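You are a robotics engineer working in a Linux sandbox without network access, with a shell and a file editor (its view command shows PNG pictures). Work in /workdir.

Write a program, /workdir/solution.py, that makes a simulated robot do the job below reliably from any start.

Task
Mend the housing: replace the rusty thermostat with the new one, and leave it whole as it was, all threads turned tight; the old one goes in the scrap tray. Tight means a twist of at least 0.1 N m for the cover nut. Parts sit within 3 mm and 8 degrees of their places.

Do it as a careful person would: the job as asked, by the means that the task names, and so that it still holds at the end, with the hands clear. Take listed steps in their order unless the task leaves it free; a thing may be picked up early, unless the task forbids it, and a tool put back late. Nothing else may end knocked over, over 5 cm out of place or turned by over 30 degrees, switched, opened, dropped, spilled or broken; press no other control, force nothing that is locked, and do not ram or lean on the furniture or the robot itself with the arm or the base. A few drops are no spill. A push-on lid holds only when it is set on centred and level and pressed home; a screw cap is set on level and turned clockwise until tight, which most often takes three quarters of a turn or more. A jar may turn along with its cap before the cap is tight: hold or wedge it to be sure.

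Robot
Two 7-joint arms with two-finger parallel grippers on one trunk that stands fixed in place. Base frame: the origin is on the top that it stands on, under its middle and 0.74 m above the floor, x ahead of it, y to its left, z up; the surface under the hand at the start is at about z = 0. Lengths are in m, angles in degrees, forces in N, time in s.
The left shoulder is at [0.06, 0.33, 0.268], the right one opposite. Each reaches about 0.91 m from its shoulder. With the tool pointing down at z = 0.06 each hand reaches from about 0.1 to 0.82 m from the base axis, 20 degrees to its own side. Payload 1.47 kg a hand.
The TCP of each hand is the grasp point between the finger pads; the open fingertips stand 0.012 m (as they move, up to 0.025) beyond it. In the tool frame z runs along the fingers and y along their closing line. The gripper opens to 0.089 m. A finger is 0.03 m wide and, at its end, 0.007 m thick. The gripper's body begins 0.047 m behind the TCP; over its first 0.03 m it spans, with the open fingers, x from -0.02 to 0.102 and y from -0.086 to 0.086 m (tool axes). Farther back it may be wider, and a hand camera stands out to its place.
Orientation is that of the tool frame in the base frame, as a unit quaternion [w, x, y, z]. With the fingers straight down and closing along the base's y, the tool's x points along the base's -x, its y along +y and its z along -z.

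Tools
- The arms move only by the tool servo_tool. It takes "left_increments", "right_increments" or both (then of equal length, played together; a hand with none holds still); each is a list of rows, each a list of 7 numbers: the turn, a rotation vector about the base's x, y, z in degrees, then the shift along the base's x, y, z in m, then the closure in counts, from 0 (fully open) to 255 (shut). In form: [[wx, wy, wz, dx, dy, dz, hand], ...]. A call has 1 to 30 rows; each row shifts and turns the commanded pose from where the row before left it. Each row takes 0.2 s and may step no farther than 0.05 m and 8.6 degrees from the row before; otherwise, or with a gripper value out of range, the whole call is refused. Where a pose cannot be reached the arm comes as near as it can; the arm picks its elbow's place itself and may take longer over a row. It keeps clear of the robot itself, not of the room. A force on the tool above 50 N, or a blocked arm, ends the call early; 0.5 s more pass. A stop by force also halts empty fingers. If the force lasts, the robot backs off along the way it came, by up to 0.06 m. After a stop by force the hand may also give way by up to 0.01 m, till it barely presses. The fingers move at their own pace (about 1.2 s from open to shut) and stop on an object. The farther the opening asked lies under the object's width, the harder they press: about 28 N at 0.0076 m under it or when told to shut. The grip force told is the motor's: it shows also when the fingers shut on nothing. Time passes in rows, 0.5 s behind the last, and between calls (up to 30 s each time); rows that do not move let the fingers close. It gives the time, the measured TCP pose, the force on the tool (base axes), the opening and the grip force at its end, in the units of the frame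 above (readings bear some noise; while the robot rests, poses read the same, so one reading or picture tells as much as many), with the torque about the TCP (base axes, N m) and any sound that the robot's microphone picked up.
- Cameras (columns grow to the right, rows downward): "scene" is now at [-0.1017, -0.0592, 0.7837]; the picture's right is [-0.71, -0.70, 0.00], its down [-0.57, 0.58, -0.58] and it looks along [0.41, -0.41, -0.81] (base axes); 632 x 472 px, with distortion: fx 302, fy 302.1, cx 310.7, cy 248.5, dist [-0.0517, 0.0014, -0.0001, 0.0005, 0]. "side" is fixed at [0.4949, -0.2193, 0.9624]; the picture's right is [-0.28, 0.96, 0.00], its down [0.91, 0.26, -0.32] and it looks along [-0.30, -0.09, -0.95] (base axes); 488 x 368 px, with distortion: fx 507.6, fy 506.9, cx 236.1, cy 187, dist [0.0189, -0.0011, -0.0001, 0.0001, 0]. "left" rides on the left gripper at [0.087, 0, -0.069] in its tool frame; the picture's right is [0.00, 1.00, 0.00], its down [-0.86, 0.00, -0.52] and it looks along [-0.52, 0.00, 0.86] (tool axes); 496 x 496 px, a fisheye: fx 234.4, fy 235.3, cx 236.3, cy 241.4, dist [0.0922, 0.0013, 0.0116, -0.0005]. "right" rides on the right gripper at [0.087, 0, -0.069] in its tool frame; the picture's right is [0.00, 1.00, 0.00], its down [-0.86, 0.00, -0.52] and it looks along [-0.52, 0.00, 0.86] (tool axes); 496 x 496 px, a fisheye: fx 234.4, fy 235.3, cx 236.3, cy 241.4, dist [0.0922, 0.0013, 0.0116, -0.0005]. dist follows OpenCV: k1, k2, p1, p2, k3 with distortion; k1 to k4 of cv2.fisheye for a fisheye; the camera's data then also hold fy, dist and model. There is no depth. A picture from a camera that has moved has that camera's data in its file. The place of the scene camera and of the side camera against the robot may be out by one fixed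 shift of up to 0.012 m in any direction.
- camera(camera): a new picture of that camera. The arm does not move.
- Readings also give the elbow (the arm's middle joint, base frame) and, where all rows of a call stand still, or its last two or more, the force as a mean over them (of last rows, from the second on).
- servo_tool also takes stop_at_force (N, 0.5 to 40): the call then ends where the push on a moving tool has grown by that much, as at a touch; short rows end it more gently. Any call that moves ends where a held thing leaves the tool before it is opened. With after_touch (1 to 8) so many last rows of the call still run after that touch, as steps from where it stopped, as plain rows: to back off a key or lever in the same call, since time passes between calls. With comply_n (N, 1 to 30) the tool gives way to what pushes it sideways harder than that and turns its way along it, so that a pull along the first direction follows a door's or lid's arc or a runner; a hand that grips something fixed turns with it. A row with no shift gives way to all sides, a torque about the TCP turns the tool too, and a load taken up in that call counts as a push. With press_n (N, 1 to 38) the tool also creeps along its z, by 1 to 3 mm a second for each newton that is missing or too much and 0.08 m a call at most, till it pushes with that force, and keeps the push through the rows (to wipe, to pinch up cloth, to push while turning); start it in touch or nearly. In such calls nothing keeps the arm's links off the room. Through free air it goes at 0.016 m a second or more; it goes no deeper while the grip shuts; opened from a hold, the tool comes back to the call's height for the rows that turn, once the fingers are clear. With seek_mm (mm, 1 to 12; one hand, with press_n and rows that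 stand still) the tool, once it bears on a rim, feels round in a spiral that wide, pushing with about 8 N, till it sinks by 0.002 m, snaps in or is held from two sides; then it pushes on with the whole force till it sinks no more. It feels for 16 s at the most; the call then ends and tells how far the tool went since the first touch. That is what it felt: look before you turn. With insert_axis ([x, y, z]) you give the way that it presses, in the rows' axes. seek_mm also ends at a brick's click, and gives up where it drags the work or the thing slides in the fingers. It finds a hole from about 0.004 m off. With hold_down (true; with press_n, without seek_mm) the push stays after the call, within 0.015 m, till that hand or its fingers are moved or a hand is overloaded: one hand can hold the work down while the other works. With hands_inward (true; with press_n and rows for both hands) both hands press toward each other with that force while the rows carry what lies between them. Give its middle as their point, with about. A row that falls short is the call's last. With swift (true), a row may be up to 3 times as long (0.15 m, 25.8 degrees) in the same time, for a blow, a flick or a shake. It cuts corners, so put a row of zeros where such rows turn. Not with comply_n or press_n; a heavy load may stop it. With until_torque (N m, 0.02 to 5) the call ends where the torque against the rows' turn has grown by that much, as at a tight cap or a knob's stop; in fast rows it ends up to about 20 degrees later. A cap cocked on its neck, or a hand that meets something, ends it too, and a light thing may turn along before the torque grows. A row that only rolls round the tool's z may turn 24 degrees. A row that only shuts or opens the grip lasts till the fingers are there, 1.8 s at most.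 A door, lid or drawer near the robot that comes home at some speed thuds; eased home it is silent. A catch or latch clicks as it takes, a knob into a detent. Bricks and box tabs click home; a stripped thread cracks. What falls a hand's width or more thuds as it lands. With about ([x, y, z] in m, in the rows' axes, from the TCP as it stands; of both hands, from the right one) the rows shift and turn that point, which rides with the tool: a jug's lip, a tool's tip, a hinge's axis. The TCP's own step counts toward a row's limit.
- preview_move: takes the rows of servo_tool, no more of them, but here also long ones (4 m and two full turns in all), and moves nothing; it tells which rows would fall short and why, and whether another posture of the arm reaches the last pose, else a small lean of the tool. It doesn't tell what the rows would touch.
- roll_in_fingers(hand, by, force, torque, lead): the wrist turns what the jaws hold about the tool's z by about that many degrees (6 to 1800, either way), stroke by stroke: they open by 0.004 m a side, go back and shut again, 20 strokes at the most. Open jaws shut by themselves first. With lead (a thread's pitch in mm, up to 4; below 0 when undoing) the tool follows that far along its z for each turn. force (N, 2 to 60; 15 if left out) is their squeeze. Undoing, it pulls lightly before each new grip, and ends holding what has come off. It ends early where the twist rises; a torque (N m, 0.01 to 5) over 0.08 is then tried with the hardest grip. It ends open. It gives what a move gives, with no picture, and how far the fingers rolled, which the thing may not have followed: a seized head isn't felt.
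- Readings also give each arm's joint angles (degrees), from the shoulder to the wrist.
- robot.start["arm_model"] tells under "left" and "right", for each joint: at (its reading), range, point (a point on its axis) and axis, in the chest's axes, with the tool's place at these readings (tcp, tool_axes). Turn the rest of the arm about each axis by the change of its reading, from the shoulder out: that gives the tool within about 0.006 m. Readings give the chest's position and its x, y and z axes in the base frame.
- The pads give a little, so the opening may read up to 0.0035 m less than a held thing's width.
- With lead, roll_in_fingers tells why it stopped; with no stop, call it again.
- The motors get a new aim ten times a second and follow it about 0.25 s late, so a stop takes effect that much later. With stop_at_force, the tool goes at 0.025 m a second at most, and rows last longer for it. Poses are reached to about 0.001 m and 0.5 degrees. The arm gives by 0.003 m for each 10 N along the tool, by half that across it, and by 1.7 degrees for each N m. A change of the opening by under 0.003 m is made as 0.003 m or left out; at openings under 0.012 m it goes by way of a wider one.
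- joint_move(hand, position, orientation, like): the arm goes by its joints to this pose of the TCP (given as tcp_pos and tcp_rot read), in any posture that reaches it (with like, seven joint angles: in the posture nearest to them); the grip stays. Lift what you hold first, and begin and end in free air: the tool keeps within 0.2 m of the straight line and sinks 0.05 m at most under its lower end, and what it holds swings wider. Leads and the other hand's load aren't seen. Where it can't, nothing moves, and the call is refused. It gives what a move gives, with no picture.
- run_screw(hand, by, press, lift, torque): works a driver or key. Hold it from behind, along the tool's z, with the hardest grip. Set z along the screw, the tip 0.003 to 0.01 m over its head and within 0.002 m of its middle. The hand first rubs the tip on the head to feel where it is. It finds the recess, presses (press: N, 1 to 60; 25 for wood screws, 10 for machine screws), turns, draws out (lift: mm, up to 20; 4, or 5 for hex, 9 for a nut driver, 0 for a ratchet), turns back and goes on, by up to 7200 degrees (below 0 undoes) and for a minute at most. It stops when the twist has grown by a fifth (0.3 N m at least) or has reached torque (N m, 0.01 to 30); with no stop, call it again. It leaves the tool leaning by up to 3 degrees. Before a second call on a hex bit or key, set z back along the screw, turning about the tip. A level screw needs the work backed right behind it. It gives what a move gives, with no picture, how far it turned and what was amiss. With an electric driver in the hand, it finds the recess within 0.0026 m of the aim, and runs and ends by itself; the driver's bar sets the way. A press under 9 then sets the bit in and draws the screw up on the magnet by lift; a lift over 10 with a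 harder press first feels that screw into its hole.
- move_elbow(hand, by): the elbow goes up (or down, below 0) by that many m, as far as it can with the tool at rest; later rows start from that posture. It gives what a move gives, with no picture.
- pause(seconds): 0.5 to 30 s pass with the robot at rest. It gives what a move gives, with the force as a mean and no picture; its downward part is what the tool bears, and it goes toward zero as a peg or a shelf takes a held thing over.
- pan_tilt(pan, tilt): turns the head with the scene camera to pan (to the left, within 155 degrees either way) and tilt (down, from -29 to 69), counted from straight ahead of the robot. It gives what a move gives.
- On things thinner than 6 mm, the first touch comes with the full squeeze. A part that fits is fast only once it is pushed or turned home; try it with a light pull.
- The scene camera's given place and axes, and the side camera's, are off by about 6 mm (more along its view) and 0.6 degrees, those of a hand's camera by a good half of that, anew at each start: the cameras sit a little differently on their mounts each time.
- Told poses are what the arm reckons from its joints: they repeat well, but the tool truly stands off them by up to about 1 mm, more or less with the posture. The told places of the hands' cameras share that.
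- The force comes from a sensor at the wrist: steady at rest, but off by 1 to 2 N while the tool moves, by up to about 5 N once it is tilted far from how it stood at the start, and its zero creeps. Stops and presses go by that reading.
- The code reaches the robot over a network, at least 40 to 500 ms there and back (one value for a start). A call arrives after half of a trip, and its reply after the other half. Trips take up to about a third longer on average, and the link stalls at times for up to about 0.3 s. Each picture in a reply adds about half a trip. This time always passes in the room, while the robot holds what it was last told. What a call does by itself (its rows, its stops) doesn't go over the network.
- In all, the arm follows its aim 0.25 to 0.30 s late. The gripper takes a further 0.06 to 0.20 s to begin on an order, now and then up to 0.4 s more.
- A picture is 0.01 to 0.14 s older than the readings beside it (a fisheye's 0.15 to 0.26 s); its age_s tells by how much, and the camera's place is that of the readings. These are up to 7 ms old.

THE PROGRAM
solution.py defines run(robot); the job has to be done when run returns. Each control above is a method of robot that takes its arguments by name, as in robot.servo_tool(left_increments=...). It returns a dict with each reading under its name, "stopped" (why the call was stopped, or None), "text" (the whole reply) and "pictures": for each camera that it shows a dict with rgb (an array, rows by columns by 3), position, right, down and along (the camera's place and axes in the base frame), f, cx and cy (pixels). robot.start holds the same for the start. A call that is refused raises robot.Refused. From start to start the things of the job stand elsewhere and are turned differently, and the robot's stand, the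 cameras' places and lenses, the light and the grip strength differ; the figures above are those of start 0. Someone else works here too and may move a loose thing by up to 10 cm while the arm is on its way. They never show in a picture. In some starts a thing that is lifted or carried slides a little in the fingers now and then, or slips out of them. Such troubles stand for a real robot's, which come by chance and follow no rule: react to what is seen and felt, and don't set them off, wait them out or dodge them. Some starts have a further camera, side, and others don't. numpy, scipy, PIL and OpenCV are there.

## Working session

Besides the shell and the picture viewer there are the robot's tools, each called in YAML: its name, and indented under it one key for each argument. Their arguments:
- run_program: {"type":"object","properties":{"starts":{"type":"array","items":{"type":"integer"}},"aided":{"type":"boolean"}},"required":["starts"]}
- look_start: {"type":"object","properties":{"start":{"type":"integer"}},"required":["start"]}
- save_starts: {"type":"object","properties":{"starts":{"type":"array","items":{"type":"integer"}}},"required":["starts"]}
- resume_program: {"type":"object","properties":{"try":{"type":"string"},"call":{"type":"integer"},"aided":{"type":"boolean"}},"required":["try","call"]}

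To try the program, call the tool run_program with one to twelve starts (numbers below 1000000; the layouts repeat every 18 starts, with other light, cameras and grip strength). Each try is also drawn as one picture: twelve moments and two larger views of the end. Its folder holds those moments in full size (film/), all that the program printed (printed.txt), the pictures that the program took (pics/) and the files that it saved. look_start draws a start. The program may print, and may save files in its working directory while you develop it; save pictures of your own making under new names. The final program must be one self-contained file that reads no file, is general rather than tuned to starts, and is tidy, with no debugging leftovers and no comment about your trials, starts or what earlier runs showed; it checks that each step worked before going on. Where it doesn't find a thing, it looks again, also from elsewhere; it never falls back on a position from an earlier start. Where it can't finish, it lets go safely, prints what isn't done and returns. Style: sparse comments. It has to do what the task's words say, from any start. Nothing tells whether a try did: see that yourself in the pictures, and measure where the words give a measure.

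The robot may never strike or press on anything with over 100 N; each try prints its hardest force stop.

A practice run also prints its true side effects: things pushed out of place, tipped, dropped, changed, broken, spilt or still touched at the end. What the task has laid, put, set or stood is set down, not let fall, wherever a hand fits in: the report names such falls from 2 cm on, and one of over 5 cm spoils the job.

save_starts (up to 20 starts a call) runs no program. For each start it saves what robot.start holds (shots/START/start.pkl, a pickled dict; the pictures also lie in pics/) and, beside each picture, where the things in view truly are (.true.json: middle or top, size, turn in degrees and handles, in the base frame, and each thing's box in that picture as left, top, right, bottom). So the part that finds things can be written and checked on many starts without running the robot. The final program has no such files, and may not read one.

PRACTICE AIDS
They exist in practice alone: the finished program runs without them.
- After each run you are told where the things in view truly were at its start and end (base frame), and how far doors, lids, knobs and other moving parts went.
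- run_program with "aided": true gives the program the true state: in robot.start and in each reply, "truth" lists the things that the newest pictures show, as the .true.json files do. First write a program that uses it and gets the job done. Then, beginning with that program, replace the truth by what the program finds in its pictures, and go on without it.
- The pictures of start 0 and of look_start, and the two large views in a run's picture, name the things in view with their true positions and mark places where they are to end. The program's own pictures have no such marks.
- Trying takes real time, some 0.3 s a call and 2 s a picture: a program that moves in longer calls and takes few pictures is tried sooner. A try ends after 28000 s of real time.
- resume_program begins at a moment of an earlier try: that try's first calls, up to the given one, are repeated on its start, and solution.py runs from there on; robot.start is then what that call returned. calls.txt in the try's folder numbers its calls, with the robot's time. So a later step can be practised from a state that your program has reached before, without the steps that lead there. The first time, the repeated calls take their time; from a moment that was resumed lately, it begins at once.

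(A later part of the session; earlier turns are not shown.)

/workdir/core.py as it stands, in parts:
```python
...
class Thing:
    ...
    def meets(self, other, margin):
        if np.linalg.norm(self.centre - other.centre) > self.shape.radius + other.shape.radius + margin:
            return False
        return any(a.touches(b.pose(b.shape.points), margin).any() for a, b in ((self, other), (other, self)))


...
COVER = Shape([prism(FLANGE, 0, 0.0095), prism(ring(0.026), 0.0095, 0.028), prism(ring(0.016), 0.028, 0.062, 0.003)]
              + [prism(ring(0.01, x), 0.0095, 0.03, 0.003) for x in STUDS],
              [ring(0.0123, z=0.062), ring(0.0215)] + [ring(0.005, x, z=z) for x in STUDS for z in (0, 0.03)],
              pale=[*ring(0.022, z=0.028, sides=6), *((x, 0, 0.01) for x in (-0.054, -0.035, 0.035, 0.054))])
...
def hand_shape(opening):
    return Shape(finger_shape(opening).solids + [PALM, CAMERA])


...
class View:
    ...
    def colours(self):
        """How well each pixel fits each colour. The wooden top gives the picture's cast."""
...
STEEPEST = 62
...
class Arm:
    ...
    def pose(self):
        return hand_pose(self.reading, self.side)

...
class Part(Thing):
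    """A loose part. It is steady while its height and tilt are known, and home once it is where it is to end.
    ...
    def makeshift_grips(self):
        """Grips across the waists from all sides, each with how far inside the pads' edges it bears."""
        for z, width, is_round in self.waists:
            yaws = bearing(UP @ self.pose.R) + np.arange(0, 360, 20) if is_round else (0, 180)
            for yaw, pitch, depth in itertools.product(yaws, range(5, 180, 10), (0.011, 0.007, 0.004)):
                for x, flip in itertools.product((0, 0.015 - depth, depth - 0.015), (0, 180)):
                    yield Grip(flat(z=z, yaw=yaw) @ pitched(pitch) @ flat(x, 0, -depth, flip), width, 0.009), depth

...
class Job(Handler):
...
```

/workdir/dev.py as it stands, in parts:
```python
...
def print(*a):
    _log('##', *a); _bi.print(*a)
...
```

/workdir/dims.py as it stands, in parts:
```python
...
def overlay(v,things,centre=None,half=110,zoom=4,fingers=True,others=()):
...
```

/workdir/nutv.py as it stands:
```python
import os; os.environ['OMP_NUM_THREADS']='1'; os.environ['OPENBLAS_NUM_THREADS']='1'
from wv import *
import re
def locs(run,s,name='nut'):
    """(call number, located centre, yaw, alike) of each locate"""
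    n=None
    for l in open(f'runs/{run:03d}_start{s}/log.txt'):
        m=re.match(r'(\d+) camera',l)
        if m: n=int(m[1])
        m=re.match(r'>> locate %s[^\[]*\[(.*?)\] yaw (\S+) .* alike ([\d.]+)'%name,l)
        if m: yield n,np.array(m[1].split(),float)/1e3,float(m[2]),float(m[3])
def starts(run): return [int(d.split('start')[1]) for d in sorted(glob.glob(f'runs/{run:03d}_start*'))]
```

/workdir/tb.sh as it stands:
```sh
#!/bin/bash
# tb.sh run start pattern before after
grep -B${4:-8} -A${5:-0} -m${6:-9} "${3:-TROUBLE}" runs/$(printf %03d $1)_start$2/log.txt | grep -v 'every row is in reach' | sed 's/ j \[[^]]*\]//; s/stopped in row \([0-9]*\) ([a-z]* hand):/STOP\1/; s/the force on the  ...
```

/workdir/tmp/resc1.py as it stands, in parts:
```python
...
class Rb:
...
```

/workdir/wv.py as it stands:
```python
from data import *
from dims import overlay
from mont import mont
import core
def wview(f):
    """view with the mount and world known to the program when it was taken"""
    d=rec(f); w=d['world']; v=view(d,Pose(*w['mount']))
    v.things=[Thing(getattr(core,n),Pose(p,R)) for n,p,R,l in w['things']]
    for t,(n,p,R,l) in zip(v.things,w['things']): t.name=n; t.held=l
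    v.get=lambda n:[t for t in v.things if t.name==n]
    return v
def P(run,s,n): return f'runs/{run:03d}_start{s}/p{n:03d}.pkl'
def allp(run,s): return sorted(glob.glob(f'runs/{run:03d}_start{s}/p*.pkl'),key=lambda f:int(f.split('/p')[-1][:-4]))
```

run_program:
  starts: [110,111,112,113,114,115,116,117,118,119,121,123]
  aided: true

```text
start 110: the program ran to its end; ended at 1788 s after 953 calls; force stops 0; side effects: none; picture: runs/023_start110/film.png
truly, at the start (base frame, m): new thermostat middle [0.304, 0.069, 0.032], turned 137.0 degrees; outlet cover middle [0.26, -0.02, 0.093], turned -90.0 degrees; cover nut middle [0.26, 0.028, 0.099], turned -90.0 degrees; cover nut middle [0.26, -0.068, 0.099], turned -90.0 degrees; rusty thermostat middle [0.26, -0.02, 0.057], turned -90.0 degrees; stat scrap top [0.193, -0.219, 0.004], turned -63.0 degrees; thermostat housing leaflet middle [0.52, -0.107, 0.133], turned -70.0 degrees; scrap tray middle [0.193, -0.219, 0.018], turned -63.0 degrees; flange nut middle [0.257, 0.401, 0.007], turned -90.0 degrees
truly, at the end (base frame, m): new thermostat middle [0.261, -0.02, 0.057], turned 90.0 degrees; outlet cover middle [0.26, -0.02, 0.093], turned -90.0 degrees; cover nut middle [0.26, 0.028, 0.099], turned -14.0 degrees; cover nut middle [0.26, -0.068, 0.099], turned -12.0 degrees; rusty thermostat middle [0.178, -0.231, 0.028], turned -53.0 degrees; stat scrap top [0.187, -0.222, 0.004], turned -63.0 degrees; blue banded camshaft middle [0.319, 0.52, 0.033], turned -90.0 degrees; red banded camshaft middle [0.383, 0.52, 0.033], turned -90.0 degrees; bearing bridge middle [0.257, 0.563, 0.009], turned 0.0 degrees; bearing bridge middle [0.207, 0.563, 0.009], turned 0.0 degrees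; flange nut middle [0.257, 0.447, 0.007], turned -90.0 degrees; flange nut middle [0.207, 0.447, 0.007], turned -90.0 degrees; flange nut middle [0.257, 0.401, 0.007], turned -90.0 degrees; flange nut middle [0.207, 0.401, 0.007], turned -90.0 degrees
Trying to take the cover off: forced drop
Trying to take the cover off: the fingers met something at the cover
Trying to put the rusty thermostat in the scrap tray: forced drop
Trying to seat the new thermostat: the new thermostat is not where it was
Trying to seat the new thermostat: forced drop
Trying to put the cover back on: forced drop
Trying to put a nut back on and turn it tight: the fingers did not get hold of the nut
The thermostat is replaced and the housing is closed tight.

start 111: the program ran to its end; ended at 2376 s after 1520 calls; force stops 0; side effects: stat old was dropped, not set down; picture: runs/023_start111/film.png
truly, at the start (base frame, m): new thermostat middle [0.16, -0.114, 0.024], turned -55.0 degrees; outlet cover middle [0.26, -0.02, 0.093], turned -90.0 degrees; cover nut middle [0.26, 0.028, 0.099], turned -90.0 degrees; cover nut middle [0.26, -0.068, 0.099], turned -90.0 degrees; rusty thermostat middle [0.26, -0.02, 0.057], turned -90.0 degrees; stat scrap top [0.316, -0.254, 0.004], turned -83.0 degrees; thermostat housing leaflet middle [0.55, 0.035, 0.133], turned -79.0 degrees; scrap tray middle [0.316, -0.254, 0.018], turned -83.0 degrees
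truly, at the end (base frame, m): new thermostat middle [0.16, -0.114, 0.024], turned -55.0 degrees; outlet cover middle [0.46, -0.136, 0.025], turned -90.0 degrees; cover nut middle [0.38, -0.03, 0.007], turned -60.0 degrees; cover nut middle [0.344, -0.067, 0.008], turned -121.0 degrees; rusty thermostat middle [0.55, -0.245, 0.023], turned -98.0 degrees; stat scrap top [0.319, -0.254, 0.004], turned -83.0 degrees; blue banded camshaft middle [0.319, 0.52, 0.033], turned -90.0 degrees; red banded camshaft middle [0.383, 0.52, 0.033], turned -90.0 degrees; flange nut middle [0.257, 0.447, 0.007], turned -90.0 degrees; flange nut middle [0.257, 0.401, 0.007], turned -90.0 degrees; flange nut middle [0.207, 0.401, 0.007], turned -90.0 degrees
Trying to take the cover off: forced drop
Trying to put the rusty thermostat in the scrap tray: forced drop
Trying to put the rusty thermostat in the scrap tray: no hand can get at the rusty thermostat
Trying to put the rusty thermostat in the scrap tray: no hand can get at the rusty thermostat
Trying to find the rusty thermostat: the right hand finds no way
Trying to find the rusty thermostat: the right hand finds no way
Trying to find the rusty thermostat: the right hand finds no way
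Trying to find the rusty thermostat: the right hand finds no way
Stopped: could not find the rusty thermostat
Stopped: the right hand finds no way
Not done: find the rusty thermostat; put the rusty thermostat in the scrap tray; seat the new thermostat; put the cover back on; put a nut back on and turn it tight; put a nut back on and turn it tight

start 112: the program ran to its end; ended at 1102 s after 617 calls; force stops 0; side effects: none; picture: runs/023_start112/film.png
truly, at the start (base frame, m): new thermostat middle [0.356, -0.112, 0.024], turned 65.0 degrees; outlet cover middle [0.26, -0.02, 0.093], turned -90.0 degrees; cover nut middle [0.26, 0.028, 0.099], turned -90.0 degrees; cover nut middle [0.26, -0.068, 0.099], turned -90.0 degrees; rusty thermostat middle [0.26, -0.02, 0.057], turned -90.0 degrees; stat scrap top [0.131, -0.089, 0.004], turned -97.0 degrees; thermostat housing leaflet middle [0.563, 0.074, 0.133], turned -86.0 degrees; scrap tray middle [0.131, -0.089, 0.018], turned -97.0 degrees
truly, at the end (base frame, m): new thermostat middle [0.017, -0.211, 0.022], turned -120.0 degrees; outlet cover middle [0.426, -0.138, 0.031], turned -118.0 degrees; cover nut middle [0.381, -0.029, 0.007], turned -60.0 degrees; cover nut middle [0.35, -0.18, 0.007], turned 0.0 degrees; rusty thermostat middle [0.127, -0.112, 0.027], turned -152.0 degrees; stat scrap top [0.11, -0.085, 0.004], turned -91.0 degrees; blue banded camshaft middle [0.319, 0.52, 0.033], turned -90.0 degrees; red banded camshaft middle [0.383, 0.52, 0.033], turned -90.0 degrees; bearing bridge middle [0.257, 0.563, 0.009], turned 0.0 degrees; bearing bridge middle [0.207, 0.563, 0.009], turned 0.0 degrees; flange nut middle [0.257, 0.447, 0.007], turned -90.0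 degrees; flange nut middle [0.207, 0.447, 0.007], turned -90.0 degrees; flange nut middle [0.257, 0.401, 0.007], turned -90.0 degrees; flange nut middle [0.207, 0.401, 0.007], turned -90.0 degrees
Trying to take the cover off: forced drop
Trying to put the rusty thermostat in the scrap tray: forced drop
Trying to seat the new thermostat: the new thermostat is not where it was
Trying to seat the new thermostat: the hand has no room at the new thermostat
Trying to seat the new thermostat: the new thermostat is not where it was
Trying to seat the new thermostat: the fingers met something at the new thermostat
Trying to seat the new thermostat: forced drop
Trying to seat the new thermostat: the new thermostat is not where it was
Stopped: could not seat the new thermostat
Not done: seat the new thermostat; put the cover back on; put a nut back on and turn it tight; put a nut back on and turn it tight

start 113: the program ran to its end; ended at 1708 s after 979 calls; force stops 0; side effects: none; picture: runs/023_start113/film.png
truly, at the start (base frame, m): new thermostat middle [0.368, 0.217, 0.024], turned -55.0 degrees; outlet cover middle [0.26, -0.02, 0.093], turned -90.0 degrees; cover nut middle [0.26, 0.028, 0.099], turned -90.0 degrees; cover nut middle [0.26, -0.068, 0.099], turned -90.0 degrees; stat scrap top [0.221, -0.253, 0.004], turned -88.0 degrees; thermostat housing leaflet middle [0.552, -0.132, 0.133], turned -87.0 degrees; scrap tray middle [0.221, -0.253, 0.018], turned -88.0 degrees; flange nut middle [0.257, 0.401, 0.007], turned -90.0 degrees
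truly, at the end (base frame, m): new thermostat middle [0.26, -0.02, 0.057], turned 90.0 degrees; outlet cover middle [0.26, -0.019, 0.093], turned -90.0 degrees; cover nut middle [0.26, 0.028, 0.099], turned 80.0 degrees; cover nut middle [0.26, -0.068, 0.099], turned 82.0 degrees; rusty thermostat middle [0.218, -0.253, 0.028], turned 121.0 degrees; stat scrap top [0.221, -0.253, 0.004], turned -88.0 degrees; blue banded camshaft middle [0.319, 0.52, 0.033], turned -90.0 degrees; red banded camshaft middle [0.383, 0.52, 0.033], turned -90.0 degrees; bearing bridge middle [0.257, 0.563, 0.009], turned 0.0 degrees; bearing bridge middle [0.207, 0.563, 0.009], turned 0.0 degrees; flange nut middle [0.257, 0.447, 0.007], turned -90.0 degrees; flange nut middle [0.207, 0.447, 0.007], turned -90.0 degrees; flange nut middle [0.257, 0.401, 0.007], turned -90.0 degrees; flange nut middle [0.207, 0.401, 0.007], turned -90.0 degrees
Trying to take the cover off: forced drop
Trying to put the rusty thermostat in the scrap tray: the rusty thermostat did not come up
Trying to put the rusty thermostat in the scrap tray: forced drop
Trying to seat the new thermostat: the fingers did not get hold of the new thermostat
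Trying to seat the new thermostat: forced drop
Trying to seat the new thermostat: the fingers met something at the new thermostat
Trying to seat the new thermostat: the new thermostat is not where it was
Trying to put the cover back on: forced drop
The thermostat is replaced and the housing is closed tight.

start 114: the program ran to its end; ended at 1467 s after 932 calls; force stops 0; side effects: none; picture: runs/023_start114/film.png
truly, at the start (base frame, m): new thermostat middle [0.187, 0.172, 0.025], turned 99.0 degrees; outlet cover middle [0.26, -0.02, 0.093], turned -90.0 degrees; cover nut middle [0.26, 0.028, 0.099], turned -90.0 degrees; cover nut middle [0.26, -0.068, 0.099], turned -90.0 degrees; rusty thermostat middle [0.26, -0.02, 0.057], turned -90.0 degrees; stat scrap top [0.128, -0.111, 0.004], turned -64.0 degrees; thermostat housing leaflet middle [0.495, -0.036, 0.133], turned -95.0 degrees; scrap tray middle [0.128, -0.111, 0.018], turned -64.0 degrees; flange nut middle [0.257, 0.401, 0.007], turned -90.0 degrees
truly, at the end (base frame, m): new thermostat middle [0.26, -0.02, 0.057], turned -89.0 degrees; outlet cover middle [0.26, -0.019, 0.093], turned -90.0 degrees; cover nut middle [0.26, 0.028, 0.099], turned -7.0 degrees; cover nut middle [0.26, -0.068, 0.099], turned -156.0 degrees; rusty thermostat middle [0.112, -0.12, 0.028], turned -60.0 degrees; stat scrap top [0.11, -0.121, 0.004], turned -60.0 degrees; blue banded camshaft middle [0.319, 0.52, 0.033], turned -90.0 degrees; red banded camshaft middle [0.383, 0.52, 0.033], turned -90.0 degrees; bearing bridge middle [0.257, 0.563, 0.009], turned 0.0 degrees; bearing bridge middle [0.207, 0.563, 0.009], turned 0.0 degrees; flange nut middle [0.257, 0.447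, 0.007], turned -90.0 degrees; flange nut middle [0.207, 0.447, 0.007], turned -90.0 degrees; flange nut middle [0.257, 0.401, 0.007], turned -90.0 degrees; flange nut middle [0.207, 0.401, 0.007], turned -90.0 degrees
Trying to take the cover off: forced drop
Trying to put the rusty thermostat in the scrap tray: forced drop
Trying to seat the new thermostat: forced drop
Trying to put the cover back on: forced drop
Trying to put a nut back on and turn it tight: the nut is not where it was
The thermostat is replaced and the housing is closed tight.

start 115: the program ran to its end; ended at 1802 s after 858 calls; force stops 0; side effects: none; picture: runs/023_start115/film.png
truly, at the start (base frame, m): new thermostat middle [0.341, 0.035, 0.024], turned -23.0 degrees; outlet cover middle [0.26, -0.02, 0.093], turned -90.0 degrees; cover nut middle [0.26, 0.028, 0.099], turned -90.0 degrees; cover nut middle [0.26, -0.068, 0.099], turned -90.0 degrees; rusty thermostat middle [0.26, -0.02, 0.057], turned -90.0 degrees; stat scrap top [0.124, -0.16, 0.004], turned -85.0 degrees; thermostat housing leaflet middle [0.509, 0.075, 0.133], turned -95.0 degrees
truly, at the end (base frame, m): new thermostat middle [0.261, -0.02, 0.057], turned -90.0 degrees; outlet cover middle [0.26, -0.02, 0.093], turned -90.0 degrees; cover nut middle [0.26, 0.028, 0.099], turned 80.0 degrees; cover nut middle [0.26, -0.068, 0.099], turned 83.0 degrees; rusty thermostat middle [0.125, -0.16, 0.028], turned 154.0 degrees; stat scrap top [0.124, -0.16, 0.004], turned -85.0 degrees; blue banded camshaft middle [0.319, 0.52, 0.033], turned -90.0 degrees; red banded camshaft middle [0.383, 0.52, 0.033], turned -90.0 degrees; bearing bridge middle [0.257, 0.563, 0.009], turned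 0.0 degrees; bearing bridge middle [0.207, 0.563, 0.009], turned 0.0 degrees; flange nut middle [0.257, 0.447, 0.007], turned -90.0 degrees; flange nut middle [0.207, 0.447, 0.007], turned -90.0 degrees; flange nut middle [0.257, 0.401, 0.007], turned -90.0 degrees; flange nut middle [0.207, 0.401, 0.007], turned -90.0 degrees
Trying to take the cover off: forced drop
Trying to put the rusty thermostat in the scrap tray: forced drop
Trying to seat the new thermostat: forced drop
Trying to put the cover back on: forced drop
Trying to put a nut back on and turn it tight: the nut is not where it was
The thermostat is replaced and the housing is closed tight.

start 116: the program ran to its end; ended at 2385 s after 1761 calls; force stops 0; side effects: stat new on the floor; picture: runs/023_start116/film.png
truly, at the start (base frame, m): new thermostat middle [0.174, 0.139, 0.024], turned -71.0 degrees; outlet cover middle [0.26, -0.02, 0.093], turned -90.0 degrees; cover nut middle [0.26, 0.028, 0.099], turned -90.0 degrees; cover nut middle [0.26, -0.068, 0.099], turned -90.0 degrees; rusty thermostat middle [0.26, -0.02, 0.057], turned -90.0 degrees; stat scrap top [0.151, -0.185, 0.004], turned -116.0 degrees; thermostat housing leaflet middle [0.546, -0.128, 0.133], turned -91.0 degrees; scrap tray middle [0.151, -0.185, 0.018], turned -116.0 degrees
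truly, at the end (base frame, m): new thermostat middle [-0.727, 0.255, -0.717], turned -174.0 degrees; outlet cover middle [0.41, -0.102, 0.025], turned -11.0 degrees; cover nut middle [0.379, -0.061, 0.007], turned -60.0 degrees; cover nut middle [0.274, -0.22, 0.007], turned -25.0 degrees; rusty thermostat middle [0.154, -0.19, 0.028], turned 64.0 degrees; stat scrap top [0.153, -0.19, 0.004], turned -116.0 degrees; blue banded camshaft middle [0.319, 0.52, 0.033], turned -90.0 degrees; red banded camshaft middle [0.383, 0.52, 0.033], turned -90.0 degrees; flange nut middle [0.257, 0.401, 0.007], turned -90.0 degrees; flange nut middle [0.207, 0.401, 0.007], turned -90.0 degrees
Trying to take the cover off: forced drop
Trying to put the rusty thermostat in the scrap tray: forced drop
Trying to put the rusty thermostat in the scrap tray: the fingers met something at the rusty thermostat
Trying to find the rusty thermostat: the right hand fell short
Trying to put the rusty thermostat in the scrap tray: the rusty thermostat is not where it was
Trying to seat the new thermostat: forced drop
Trying to seat the new thermostat: no hand can get at the new thermostat
Trying to seat the new thermostat: no hand can get at the new thermostat
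Trying to seat the new thermostat: no hand can get at the new thermostat
Trying to seat the new thermostat: no hand can get at the new thermostat
Trying to seat the new thermostat: the right hand finds no way
Trying to find the new thermostat: the right hand finds no way
Stopped: could not find the new thermostat
Stopped: the right hand finds no way
Not done: find the new thermostat; seat the new thermostat; put the cover back on; put a nut back on and turn it tight; put a nut back on and turn it tight

start 117: the program ran to its end; ended at 701 s after 360 calls; force stops 0; side effects: none; picture: runs/023_start117/film.png
truly, at the start (base frame, m): new thermostat middle [0.14, 0.054, 0.025], turned 125.0 degrees; outlet cover middle [0.21, -0.07, 0.093], turned -90.0 degrees; cover nut middle [0.21, -0.022, 0.099], turned -90.0 degrees; cover nut middle [0.21, -0.118, 0.099], turned -90.0 degrees; stat scrap top [0.071, -0.155, 0.004], turned -92.0 degrees; thermostat housing leaflet middle [0.44, 0.036, 0.133], turned -83.0 degrees
truly, at the end (base frame, m): new thermostat middle [0.14, 0.054, 0.025], turned 125.0 degrees; outlet cover middle [0.33, -0.105, 0.025], turned -37.0 degrees; cover nut middle [0.26, 0.179, 0.007], turned 60.0 degrees; cover nut middle [0.322, -0.022, 0.007], turned 24.0 degrees; rusty thermostat middle [0.21, -0.07, 0.057], turned -90.0 degrees; stat scrap top [0.071, -0.155, 0.004], turned -92.0 degrees; blue banded camshaft middle [0.269, 0.47, 0.033], turned -90.0 degrees; red banded camshaft middle [0.333, 0.47, 0.033], turned -90.0 degrees; bearing bridge middle [0.207, 0.513, 0.009], turned 0.0 degrees; bearing bridge middle [0.157, 0.513, 0.009], turned 0.0 degrees; flange nut middle [0.207, 0.397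, 0.007], turned -90.0 degrees; flange nut middle [0.157, 0.397, 0.007], turned -90.0 degrees; flange nut middle [0.207, 0.351, 0.007], turned -90.0 degrees
Trying to take the cover off: forced drop
Trying to take the cover off: no hand can get at the cover
Trying to take the cover off: no hand can get at the cover
Trying to take the cover off: no hand can get at the cover
Trying to take the cover off: no hand can get at the cover
Trying to take the cover off: no hand can get at the cover
Stopped: could not take the cover off
Not done: take the cover off; put the rusty thermostat in the scrap tray; seat the new thermostat; put the cover back on; put a nut back on and turn it tight; put a nut back on and turn it tight

start 118: the program ran to its end; ended at 1639 s after 841 calls; force stops 0; side effects: stat old was dropped, not set down; picture: runs/023_start118/film.png
truly, at the start (base frame, m): new thermostat middle [0.085, 0.103, 0.024], turned 95.0 degrees; outlet cover middle [0.26, -0.02, 0.093], turned -90.0 degrees; cover nut middle [0.26, 0.028, 0.099], turned -90.0 degrees; cover nut middle [0.26, -0.068, 0.099], turned -90.0 degrees; rusty thermostat middle [0.26, -0.02, 0.057], turned -90.0 degrees; stat scrap top [0.154, -0.164, 0.004], turned -60.0 degrees; thermostat housing leaflet middle [0.448, -0.045, 0.133], turned -101.0 degrees; scrap tray middle [0.154, -0.164, 0.018], turned -60.0 degrees; flange nut middle [0.257, 0.401, 0.007], turned -90.0 degrees
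truly, at the end (base frame, m): new thermostat middle [0.261, -0.02, 0.057], turned 91.0 degrees; outlet cover middle [0.26, -0.02, 0.093], turned -90.0 degrees; cover nut middle [0.26, 0.028, 0.099], turned 82.0 degrees; cover nut middle [0.26, -0.068, 0.099], turned 82.0 degrees; rusty thermostat middle [0.124, -0.157, 0.027], turned -104.0 degrees; stat scrap top [0.152, -0.165, 0.004], turned -60.0 degrees; blue banded camshaft middle [0.319, 0.52, 0.033], turned -90.0 degrees; red banded camshaft middle [0.383, 0.52, 0.033], turned -90.0 degrees; bearing bridge middle [0.257, 0.563, 0.009], turned 0.0 degrees; bearing bridge middle [0.207, 0.563, 0.009], turned 0.0 degrees; flange nut middle [0.257, 0.447, 0.007], turned -90.0 degrees; flange nut middle [0.207, 0.447, 0.007], turned -90.0 degrees; flange nut middle [0.257, 0.401, 0.007], turned -90.0 degrees; flange nut middle [0.207, 0.401, 0.007], turned -90.0 degrees
Trying to take the cover off: forced drop
Trying to put the rusty thermostat in the scrap tray: forced drop
Trying to seat the new thermostat: forced drop
Trying to put the cover back on: forced drop
The thermostat is replaced and the housing is closed tight.

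start 119: the program ran to its end; ended at 1172 s after 737 calls; force stops 0; side effects: none; picture: runs/023_start119/film.png
truly, at the start (base frame, m): new thermostat middle [0.106, -0.067, 0.024], turned -155.0 degrees; outlet cover middle [0.26, -0.02, 0.093], turned -90.0 degrees; cover nut middle [0.26, 0.028, 0.099], turned -90.0 degrees; cover nut middle [0.26, -0.068, 0.099], turned -90.0 degrees; rusty thermostat middle [0.26, -0.02, 0.057], turned -90.0 degrees; stat scrap top [0.227, -0.217, 0.004], turned -91.0 degrees; thermostat housing leaflet middle [0.491, 0.009, 0.133], turned -101.0 degrees; scrap tray middle [0.227, -0.217, 0.018], turned -91.0 degrees
truly, at the end (base frame, m): new thermostat middle [0.357, 0.101, 0.023], turned -175.0 degrees; outlet cover middle [0.303, -0.218, 0.025], turned -127.0 degrees; cover nut middle [0.14, 0.0, 0.007], turned -60.0 degrees; cover nut middle [0.32, -0.191, 0.007], turned 18.0 degrees; rusty thermostat middle [0.226, -0.217, 0.028], turned 118.0 degrees; stat scrap top [0.219, -0.217, 0.004], turned -91.0 degrees; blue banded camshaft middle [0.319, 0.52, 0.033], turned -90.0 degrees; red banded camshaft middle [0.383, 0.52, 0.033], turned -90.0 degrees; bearing bridge middle [0.257, 0.563, 0.009], turned 0.0 degrees; bearing bridge middle [0.207, 0.563, 0.009], turned 0.0 degrees; flange nut middle [0.257, 0.447, 0.007], turned -90.0 degrees; flange nut middle [0.207, 0.447, 0.007], turned -90.0 degrees; flange nut middle [0.257, 0.401, 0.007], turned -90.0 degrees; flange nut middle [0.207, 0.401, 0.007], turned -90.0 degrees
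Trying to take the cover off: forced drop
Trying to put the rusty thermostat in the scrap tray: forced drop
Trying to put the rusty thermostat in the scrap tray: the hand has no room at the rusty thermostat
Trying to put the rusty thermostat in the scrap tray: the right hand fell short
Trying to seat the new thermostat: forced drop
Trying to seat the new thermostat: the fingers did not get hold of the new thermostat
Trying to seat the new thermostat: the fingers did not get hold of the new thermostat
Trying to seat the new thermostat: the fingers did not get hold of the new thermostat
Trying to seat the new thermostat: the fingers did not get hold of the new thermostat
Trying to seat the new thermostat: the fingers did not get hold of the new thermostat
Stopped: could not seat the new thermostat
Not done: seat the new thermostat; put the cover back on; put a nut back on and turn it tight; put a nut back on and turn it tight

start 121: the program ran to its end; ended at 1675 s after 1092 calls; force stops 0; side effects: none; picture: runs/023_start121/film.png
truly, at the start (base frame, m): new thermostat middle [0.287, 0.098, 0.025], turned -26.0 degrees; outlet cover middle [0.26, -0.12, 0.093], turned -90.0 degrees; cover nut middle [0.26, -0.072, 0.099], turned -90.0 degrees; cover nut middle [0.26, -0.168, 0.099], turned -90.0 degrees; rusty thermostat middle [0.26, -0.12, 0.057], turned -90.0 degrees; stat scrap top [0.27, -0.344, 0.004], turned -95.0 degrees; scrap tray middle [0.27, -0.344, 0.018], turned -95.0 degrees; thermostat housing leaflet middle [0.558, -0.155, 0.133], turned -84.0 degrees
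truly, at the end (base frame, m): new thermostat middle [0.247, -0.011, 0.025], turned -134.0 degrees; outlet cover middle [0.38, -0.272, 0.031], turned -99.0 degrees; cover nut middle [0.393, -0.094, 0.007], turned -25.0 degrees; cover nut middle [0.367, -0.182, 0.007], turned 45.0 degrees; rusty thermostat middle [0.269, -0.342, 0.028], turned 84.0 degrees; stat scrap top [0.27, -0.344, 0.004], turned -95.0 degrees; blue banded camshaft middle [0.319, 0.42, 0.033], turned -90.0 degrees; red banded camshaft middle [0.383, 0.42, 0.033], turned -90.0 degrees; bearing bridge middle [0.257, 0.463, 0.009], turned 0.0 degrees; bearing bridge middle [0.207, 0.463, 0.009], turned 0.0 degrees; scrap tray middle [0.27, -0.344, 0.018], turned -95.0 degrees; flange nut middle [0.257, 0.347, 0.007], turned -90.0 degrees
Trying to take the cover off: forced drop
Trying to put the rusty thermostat in the scrap tray: forced drop
Trying to put the rusty thermostat in the scrap tray: the hand has no room at the rusty thermostat
Trying to seat the new thermostat: the new thermostat did not come up
Trying to seat the new thermostat: the fingers did not get hold of the new thermostat
Trying to seat the new thermostat: the new thermostat is not where it was
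Trying to seat the new thermostat: the new thermostat is not where it was
Trying to seat the new thermostat: no hand can get at the new thermostat
Trying to seat the new thermostat: forced drop
Stopped: could not seat the new thermostat
Not done: seat the new thermostat; put the cover back on; put a nut back on and turn it tight; put a nut back on and turn it tight

start 123: the program ran to its end; ended at 1077 s after 593 calls; force stops 0; side effects: stat old was dropped, not set down; picture: runs/023_start123/film.png
truly, at the start (base frame, m): new thermostat middle [0.093, -0.097, 0.024], turned -141.0 degrees; outlet cover middle [0.21, -0.07, 0.093], turned -90.0 degrees; cover nut middle [0.21, -0.022, 0.099], turned -90.0 degrees; cover nut middle [0.21, -0.118, 0.099], turned -90.0 degrees; stat scrap top [0.236, -0.244, 0.004], turned -92.0 degrees; thermostat housing leaflet middle [0.487, -0.063, 0.133], turned -75.0 degrees; scrap tray middle [0.236, -0.244, 0.018], turned -92.0 degrees
truly, at the end (base frame, m): new thermostat middle [0.211, -0.07, 0.057], turned -90.0 degrees; outlet cover middle [0.379, -0.047, 0.025], turned 64.0 degrees; cover nut middle [0.32, -0.06, 0.007], turned 60.0 degrees; cover nut middle [0.308, -0.035, 0.007], turned 122.0 degrees; rusty thermostat middle [0.236, -0.242, 0.028], turned 118.0 degrees; stat scrap top [0.235, -0.244, 0.004], turned -92.0 degrees; blue banded camshaft middle [0.269, 0.47, 0.033], turned -90.0 degrees; red banded camshaft middle [0.333, 0.47, 0.033], turned -90.0 degrees; bearing bridge middle [0.207, 0.513, 0.009], turned 0.0 degrees; bearing bridge middle [0.157, 0.513, 0.009], turned 0.0 degrees; flange nut middle [0.207, 0.397, 0.007], turned -90.0 degrees; flange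 nut middle [0.157, 0.397, 0.007], turned -90.0 degrees; flange nut middle [0.207, 0.351, 0.007], turned -90.0 degrees
Trying to take the cover off: forced drop
Trying to put the rusty thermostat in the scrap tray: forced drop
Trying to seat the new thermostat: forced drop
Trying to put the cover back on: forced drop
Trying to put the cover back on: no hand can get at the cover
Trying to put the cover back on: no hand can get at the cover
Trying to put the cover back on: no hand can get at the cover
Trying to put the cover back on: no hand can get at the cover
Trying to put the cover back on: no hand can get at the cover
Stopped: could not find the cover
Not done: find the cover; put the cover back on; put a nut back on and turn it tight; put a nut back on and turn it tight
```

```bash
cd /workdir; cat > ev.sh <<'E'
#!/bin/bash
# ev.sh run start [from-pattern]: events with the last truth before each
awk -v pat="${3:-.}" '$0~pat{on=1} /^[0-9]+ /{n=$1} /^      T /{if($2!="tray")t[$2]=$0} on&&/^>> (recognise|TROUBLE|rescue|FORCED|nudge|locate (new|rusty|cover))/{for(k in t){s=t[k];sub(/^ +/,"   ",s);print s};delete t; s=$0; sub(/ moved.*alike/," a",s); sub(/ col.*/,"",s); gsub(/ thermostat/,"",s); gsub(/  +/," ",s); print n,substr(s,4,110)}' runs/$(printf %03d $1)_start$2/log.txt
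E
chmod +x ev.sh; ./ev.sh 23 111 "FORCED rusty" | head -20; W=260 ./tb.sh 23 111 "TROUBLE the right hand finds" 7 0 1
```

```text
   T nut (0.344, -0.067, 0.008) -121.0 101
   T new (0.16, -0.114, 0.024) -55.0 0
   T old (0.328, -0.253, 0.138) -83.0 20
   T cover (0.46, -0.136, 0.025) -90.0 110
298 FORCED rusty [ 316.2 -254.12 172.17] 19.992
   T old (0.55, -0.245, 0.023) -98.0 65
301 TROUBLE forced drop
316 recognise rusty [265.55 -21.27 50.78] 16.678 0.6
332 rescue rusty 16.678 0
332 TROUBLE no hand can get at the rusty
347 recognise rusty [262.53 -17.51 59. ] 4.029 0.388
383 recognise rusty [10.87 3.16 40.31] 35.925 0.486
383 recognise rusty [-67.79 19.26 17.73] 32.711 0.0
396 recognise rusty [285.19 82.12 26.38] 118.518 0.372
396 recognise rusty [302.07 79.11 116.27] 114.544 0.353
413 recognise rusty [67.94 -1.99 97.02] 115.384 0.395
413 recognise rusty [31.75 18.32 29.27] 52.97 0.422
426 recognise rusty [263.08 -17.55 46.58] 19.325 0.352
442 recognise rusty [ 436.88 -136.01 41.62] 67.067 0.35
442 recognise rusty [ 494.89 -157.2 26.67] 79.356 0.0
994 preview right right hand would fall short: row 6, 7, 8, 9, 10, 11, 12, 13, 14, 15, 16, 17, 18, 19, 20, 21, 22, 23, 24, 25 (row 6: the arm would meet the robot's body; short by 0.066 m 
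995 preview right right hand would fall short: row 3, 4, 5, 6, 7, 8, 9, 10, 11, 12, 13, 14, 15, 16, 17, 18, 19, 20, 21 (row 3: joint 2, 7 at its end (1 is at the shoulder); short by 0.06 m
996 preview right right hand would fall short: row 4, 5, 6, 7, 8, 9, 10, 11, 12, 13, 14, 15, 16, 17, 18, 19, 20, 21, 22 (row 4: the arm would meet the robot's body; short by 0.013 m and 3.
997 preview right right hand would fall short: row 5, 6, 7, 8, 9, 10, 11, 12, 13, 14, 15, 16, 17, 18, 19, 20, 21, 22, 23, 24, 25 (row 5: the arm would meet the robot's body; short by 0.039
998 preview right right hand would fall short: row 6, 7, 8, 9, 10, 11, 12, 13, 14, 15, 16, 17, 18, 19, 20, 21, 22, 23, 24, 25, 26 (row 6: the arm would meet the robot's body; short by 0.06
999 preview right right hand would fall short: row 5, 6, 7, 8, 9, 10, 11, 12 (row 5: the arm would meet the robot's body; short by 0.018 m and 4.0 degrees; another posture of the arm reach
1000 preview right right hand would fall short: row 7, 8, 9, 10, 11, 12, 13, 14, 15, 16, 17, 18, 19, 20, 21, 22 (row 7: the arm would meet the robot's body; short by 0.09 m and 13.0 degrees
>> TROUBLE the right hand finds no way
```

```bash
cd /workdir && ./ev.sh 23 112 "STEP seat the new"; echo; ./ev.sh 23 119 "FORCED new" | head -12; ./tb.sh 23 119 "TROUBLE the fingers did not" 6 0 1
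```

```text
   T nut (0.381, -0.029, 0.007) -60.0 0
   T new (0.336, -0.079, 0.026) 65.0 82
   T old (0.127, -0.112, 0.027) -152.0 64
   T cover (0.426, -0.138, 0.031) -118.0 0
359 locate new [ 355.52 -112.74 24.18] yaw 153.92 tilt 1.744 a 0.085
359 TROUBLE the new is not where it was
374 recognise new [ 357.21 -117.87 21.88] 27.973 0.0
387 recognise new [314.54 -73.6 23.3 ] 90.965 0.407
387 recognise new [336.76 -79.79 26.28] 82.179 0.77
389 rescue new 82.179 799 17 0 2 0.053 37 45
400 locate new [336.6 -79.59 26.3 ] yaw 104.639 tilt 82.131 a 0.669
400 TROUBLE the hand has no room at the new
415 recognise new [336.38 -79.8 25.53] 82.324 0.701
417 rescue new 82.324 766 22 20 0 0.053 27 35
428 locate new [336.55 -79.68 26.35] yaw 105.333 tilt 82.92 a 0.674
   T new (0.263, -0.173, 0.024) -93.0 0
461 recognise new [ 263.49 -174.06 26.11] 34.783 0.62
473 locate new [ 263.49 -174.06 26.88] yaw -175.182 tilt 34.783 a 0.288
473 TROUBLE the new is not where it was
488 recognise new [ 263.37 -172.06 24.11] 21.824 0.749
500 locate new [ 263.5 -172.97 25.36] yaw 146.762 tilt 15.701 a 0.459
   T new (0.263, -0.172, 0.024) -93.0 0
504 TROUBLE the fingers met something at the new
519 recognise new [ 263.28 -172.96 23.21] 0.461 0.991
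531 locate new [ 263.23 -172.87 24. ] yaw 177.014 tilt 0.0 a 0.808
   T new (0.257, -0.173, 0.156) -93.0 10
543 FORCED new [ 263.25 -172.95 191.6 ] 10.127
   T new (0.017, -0.211, 0.022) -120.0 137
546 TROUBLE forced drop
561 recognise new [258.88 -21.57 55.28] 8.215 0.498
574 recognise new [230.57 -99.84 -18.8 ] 116.522 0.0
574 recognise new [271.81 -99.67 -16.03] 118.074 0.0
587 recognise new [260.63 -20.42 64.63] 175.453 0.576
589 rescue new 175.453 1209 212 100 0 0.031 30 45
599 locate new [260.63 -20.42 64.63] yaw -107.15 tilt 175.453 a 0.291
599 TROUBLE the new is not where it was
614 recognise new [261.08 -20.75 64.38] 177.249 0.639

   T nut (0.32, -0.191, 0.007) 18.0 0
   T new (0.242, -0.029, 0.131) -99.0 1
   T old (0.226, -0.217, 0.028) 118.0 0
   T cover (0.303, -0.218, 0.025) -127.0 110
556 FORCED new [242.1 -29.1 166.3] 0.089
   T new (0.357, 0.101, 0.023) -175.0 64
559 TROUBLE forced drop
575 recognise new [261.24 -19.22 60.27] 5.366 0.57
587 locate new [262.26 -19.59 61. ] yaw 97.292 tilt 6.205 a 0.464
590 TROUBLE the fingers did not get hold of the new
606 recognise new [262.38 -19.48 62.47] 6.885 0.578
618 locate new [262.68 -20.81 61. ] yaw 91.547 tilt 3.721 a 0.496
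586 pause l   t 958.8 [0.2624, -0.0105, 0.1446] yaw -170.0 tilt 5.3 F [-0.1, 0.1, 0.3] Tz -0.01 w 0.0233 0.0 
587 camera left
>> locate new thermostat [262.26 -19.59  61.  ] yaw 97.292 tilt 6.205 moved [ 1.03 -0.38  0.74] alike 0.464 col [0.85]
588 servo l n12 g189  t 962.5 [0.2652, -0.0133, 0.1248] yaw 96.8 tilt 6.2 F [-0.4, 0.2, 0.5] Tz 0.0 w 0.0233 0.0 
589 servo l n10 g189 {sf5} t 965.1 [0.2638, -0.0167, 0.0959] yaw 97.1 tilt 6.2 F [0.0, 0.4, 0.6] Tz 0.0 w 0.0233 0.0 
590 servo l n1 g255  t 966.4 [0.2638, -0.0166, 0.0959] yaw 97.1 tilt 6.2 F [-0.1, 0.4, 0.3] Tz 0.0 w 0.0 21.1 
>> TROUBLE the fingers did not get hold of the new thermostat
```

```bash
cd /workdir && cat > tmp/t.py <<'E'
import sys; sys.path.insert(0,'/workdir')
from nutv import *
def last(run,s,n,k=3): return [wview(f) for f in [f for f in allp(run,s) if int(f.split('/p')[-1][:-4])<=n][-k:]]
rows=[]
for grp in (((119,575,(.26,-.02,.06)),(111,316,(.26,-.02,.06))),((112,614,(.26,-.02,.06)),(112,461,(.263,-.173,.024)))):
    ims=[];cs=[]
    for s,n,c in grp:
        for v in last(23,s,n):
            ims.append(overlay(v,[],c,44,2.5))
            v.picture['rgb']=(np.dstack([v.colours[c] for c in('rust','brass','pale')])*255).astype(np.uint8); cs.append(overlay(v,[],c,44,2.5))
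    rows+=[np.hstack(ims),np.hstack(cs)]
cv2.imwrite('tmp/a.png',np.vstack(rows))
E
python3 tmp/t.py
```

```text
(no output)
```

View /workdir/tmp/a.png

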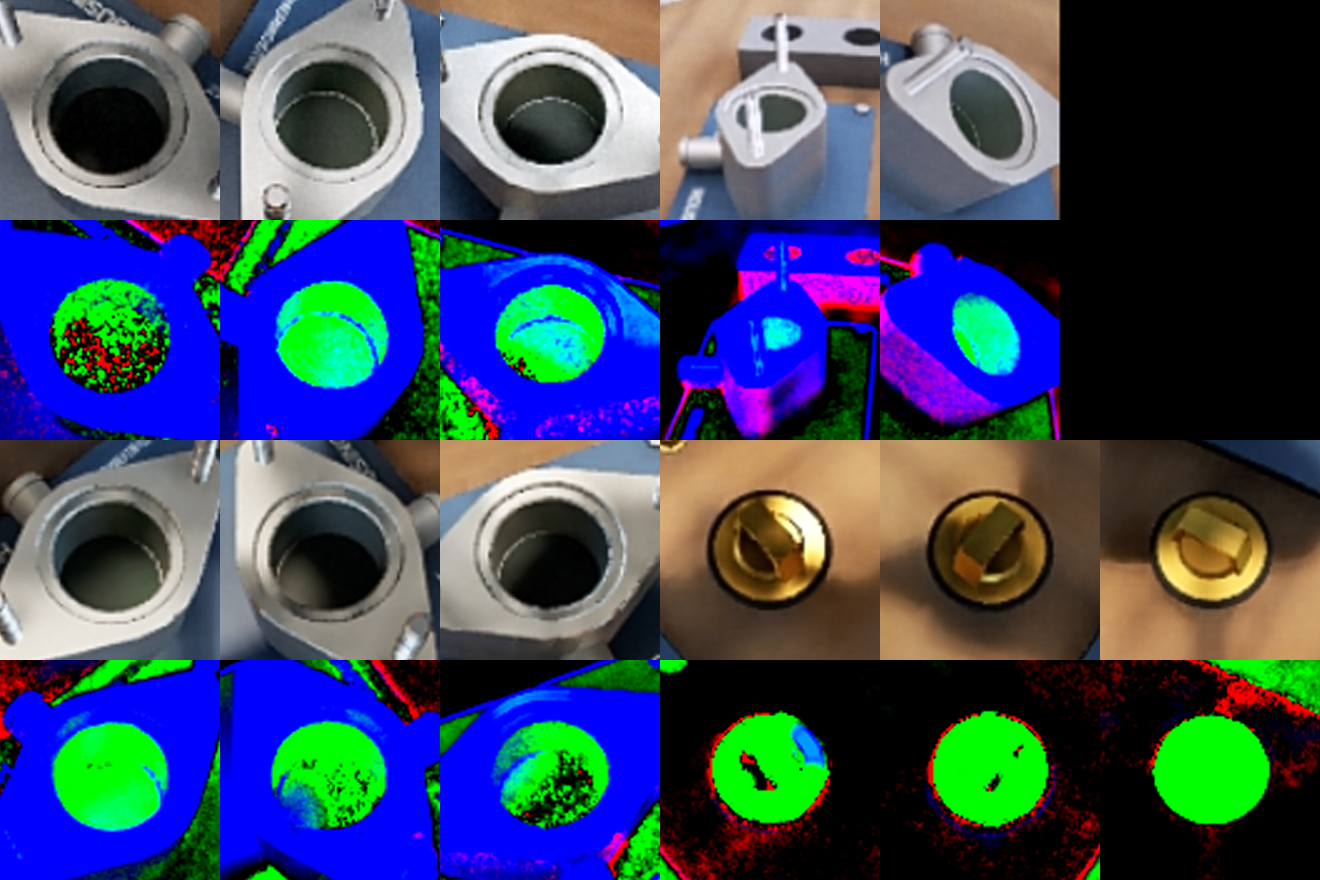

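```bash
cd /workdir && for s in 111 116; do n=$(grep -n -m1 "TROUBLE the right hand finds" runs/023_start$s/log.txt | cut -d: -f1); head -$n runs/023_start$s/log.txt | grep -E "^[0-9]+ (servo|move_)" | tail -5 | sed 's/ F \[.* j / j /' | cut -c1-200; echo; done; W=240 ./tb.sh 23 116 "TROUBLE the right hand fell" 2 0 1;  W=240 ./tb.sh 23 119 "TROUBLE the right hand fell" 3 0 1; ./ev.sh 23 121 "STEP seat the new" | tail -n +5
```

```text
889 servo r n30 g0  t 2121.7 [-0.0825, -0.1655, 0.1882] yaw -60.9 tilt 0.3 j [87, -67, 36, 162, 34, 82, -22] 
890 servo r n6 g0  t 2124.1 [-0.1526, -0.2824, 0.1131] yaw -28.6 tilt 0.1 j [126, -62, 48, 171, 45, 68, -19] 
893 servo r n1 g0  t 2150.2 [-0.1523, -0.282, 0.1131] yaw -28.7 tilt 0.3 j [126, -62, 48, 171, 45, 68, -19] 
895 servo r n30 g0  t 2153.3 [-0.0351, -0.1287, 0.1338] yaw -96.2 tilt 0.2 j [82, -56, 36, 169, 33, 65, 5] right hand out of reach, approached as far as the arm can: row 10 (row 10: the arm would meet
896 servo r n17 g0  t 2157.9 [-0.359, -0.3075, 0.134] yaw 134.7 tilt 0.0 j [80, -70, 79, 130, 68, 86, 174] 

1739 servo r n30 g0  t 2324.7 [0.2801, 0.0002, 0.2797] yaw -111.0 tilt 0.1 j [-24, 71, 122, 119, -57, 106, 36] 
1740 servo r n30 g0  t 2331.1 [0.0722, 0.2183, 0.2717] yaw 58.4 tilt 0.4 j [38, 77, 115, 86, -77, 116, -109] right hand out of reach, approached as far as the arm can: row 28 (row 28: the arm would me
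1741 servo r n9 g0  t 2333.6 [-0.1071, 0.2467, 0.1145] yaw 74.0 tilt 0.1 j [56, 87, 100, 87, -87, 101, -110] 
1745 servo r n14 g0  t 2338.6 [-0.186, 0.2803, 0.1122] yaw -18.1 tilt 0.1 j [74, 85, 98, 68, -88, 99, -20] 
1749 servo r n15 g0  t 2343.9 [-0.1857, 0.2799, 0.1124] yaw -118.2 tilt 0.3 j [74, 83, 96, 68, -86, 98, 80] 

472 servo r n30 g140  t 702.8 [0.3033, -0.5766, 0.3854] yaw 135.1 tilt 0.2 F [0.2, 0.3, 0.7] Tz 0.01 w 0.04 0.0 
>> TROUBLE the right hand fell short
424 camera right
426 servo r n16 g76  t 730.9 [0.3445, -0.2984, 0.1239] yaw 176.8 tilt 31.2 F [-0.4, 0.0, -0.8] Tz 0.01 w 0.0619 0.1 right hand out of reach, approached as far as the arm can: row 15 (row 15: the arm would meet the robot's body; short by 0.0
>> TROUBLE the right hand fell short
471 locate new [287.41 98.21 25.17] yaw -118.091 tilt 13.709 a 0.756
   T new (0.289, 0.178, 0.025) -18.0 6
479 TROUBLE the new did not come up
   T new (0.288, 0.176, 0.024) -17.0 0
495 recognise new [ 264.14 -117.07 52.68] 6.279 0.56
500 rescue new 6.279 50 -7 0 0 0.012 5 5
511 locate new [ 259.31 -121.04 55.33] yaw 101.087 tilt 5.966 a 0.441
514 TROUBLE the fingers did not get hold of the new
530 recognise new [ 261.64 -119.6 62.11] 7.08 0.519
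543 recognise new [259.26 -24.33 46.15] 96.402 0.0
543 recognise new [ 261.47 -119.24 58.47] 3.557 0.497
556 recognise new [ 262.28 -119.59 63.61] 165.994 0.564
561 rescue new 165.994 682 208 65 6 0.031 52 50
571 locate new [ 262.28 -119.59 63.61] yaw 39.144 tilt 165.994 a 0.272
571 TROUBLE the new is not where it was
586 recognise new [ 262.92 -119.83 64.97] 168.915 0.561
588 rescue new 168.915 1035 211 65 6 0.031 55 50
598 locate new [ 262.92 -119.83 64.97] yaw 58.597 tilt 168.915 a 0.338
598 TROUBLE the new is not where it was
613 recognise new [ 263.02 -119.59 64.43] 167.944 0.544
626 recognise new [264.87 -77.11 40.18] 56.907 0.0
626 recognise new [208.63 -83.07 21.41] 120.94 0.0
639 recognise new [230.76 -88.75 36.61] 66.9 0.352
639 recognise new [288.91 -24.15 22.32] 104.87 0.0
652 recognise new [ 258.85 -119.6 52.44] 133.81 0.559
652 rescue new 133.81 0
652 TROUBLE no hand can get at the new
666 recognise new [ 260.79 -118.13 56.3 ] 140.968 0.506
679 recognise new [265.14 -78.94 40.17] 56.607 0.39
679 recognise new [ 258.64 -120.9 51.69] 140.583 0.531
692 recognise new [231.19 -77.79 42. ] 112.111 0.0
692 recognise new [291.48 -24.33 21.59] 104.254 0.0
705 recognise new [ 259.01 -119.8 52.51] 132.764 0.549
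705 recognise new [283.64 -96.18 44.62] 86.038 0.39
718 recognise new [ 259.32 -120.51 58.44] 7.813 0.477
731 recognise new [ 328.51 -145.22 38.89] 101.871 0.0
731 recognise new [ 224.99 -161.82 50.08] 130.884 0.0
744 recognise new [ 233.58 -161.8 19.22] 87.034 0.0
744 recognise new [ 258.89 -120.45 58.81] 13.816 0.429
757 recognise new [ 414.26 -118.18 5.73] 115.535 0.0
757 recognise new [331.78 -92.77 64.32] 88.739 0.287
770 recognise new [ 260.53 -118.53 58.22] 2.866 0.521
1035 recognise new [287.86 176.46 23.65] 0.393 0.981
1047 locate new [287.63 176.52 24. ] yaw 72.258 tilt 0.0 a 0.801
   T new (0.299, -0.016, 0.157) 54.0 0
1058 FORCED new [298.43 -15.02 191.6 ] 0.009
   T new (0.247, -0.011, 0.025) -134.0 122
1061 TROUBLE forced drop
1076 recognise new [ 259.59 -118.29 53.82] 10.549 0.493
1089 recognise new [247.03 -11.04 25.16] 121.661 0.771
```

```bash
cd /workdir && ./ev.sh 23 117 FORCED | sed -n 5,9p; ./ev.sh 23 123 "STEP put the cover" | grep -A4 -m1 "TROUBLE forced"; cat > tmp/resc3.py <<'E'
import sys; sys.path.insert(0,'/workdir'); sys.path.insert(0,'/workdir/tmp')
from resc1 import *
ims=[]
for run,s in ((23,117),(23,123)):
    v=wview(allp(run,s)[-1]); j=Job(Rb())
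    j.things=[t for t in v.things if t.name!='COVER']
    p=Part('c',COVER,v.get('COVER')[0].pose,False); j.parts=[p]
    C=collections.Counter()
    for g,d in p.makeshift_grips():
        h=Thing(hand_shape(round(g.width+.003,3)),p.pose@g); H=Thing(hand_shape(round(g.opening,3)),p.pose@g)
        if h.pose.tilt>=STEEPEST: continue
        C['self' if h.meets(p,0) else 'foot' if H.foot<.0005 else '+'.join(t.name for t in j.things if H.meets(t,.002))]+=1
    print(round(p.pose.tilt),(p.centre*1e3).round(1),round(p.foot*1e3,1),dict(C))
    ims+=[overlay(wview(f),v.things,p.centre,170,1) for f in allp(run,s)[-2:]]
cv2.imwrite('tmp/a.png',np.hstack(ims))
E
python3 tmp/resc3.py
```

```text
256 FORCED cover [ 300.18 -132.32 191.51] 9.925
   T nut (0.322, -0.022, 0.007) 24.0 0
   T cover (0.33, -0.105, 0.025) -37.0 110
259 TROUBLE forced drop
274 recognise cover [209.51 -69.49 82.83] 1.243 0.438
505 TROUBLE forced drop
520 recognise cover [210.5 -68.97 80.99] 3.805 0.405
533 recognise cover [379.1 -46.96 25.66] 109.408 0.798
533 rescue cover 109.408 0
533 TROUBLE no hand can get at the cover
109 [ 330.4 -104.8   25.9] 0.0 {'foot': 333, 'LEAFLET': 127, 'self': 836}
110 [378.7 -46.1  25.7] 0.0 {'foot': 336, 'LEAFLET': 124, 'self': 836}
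```

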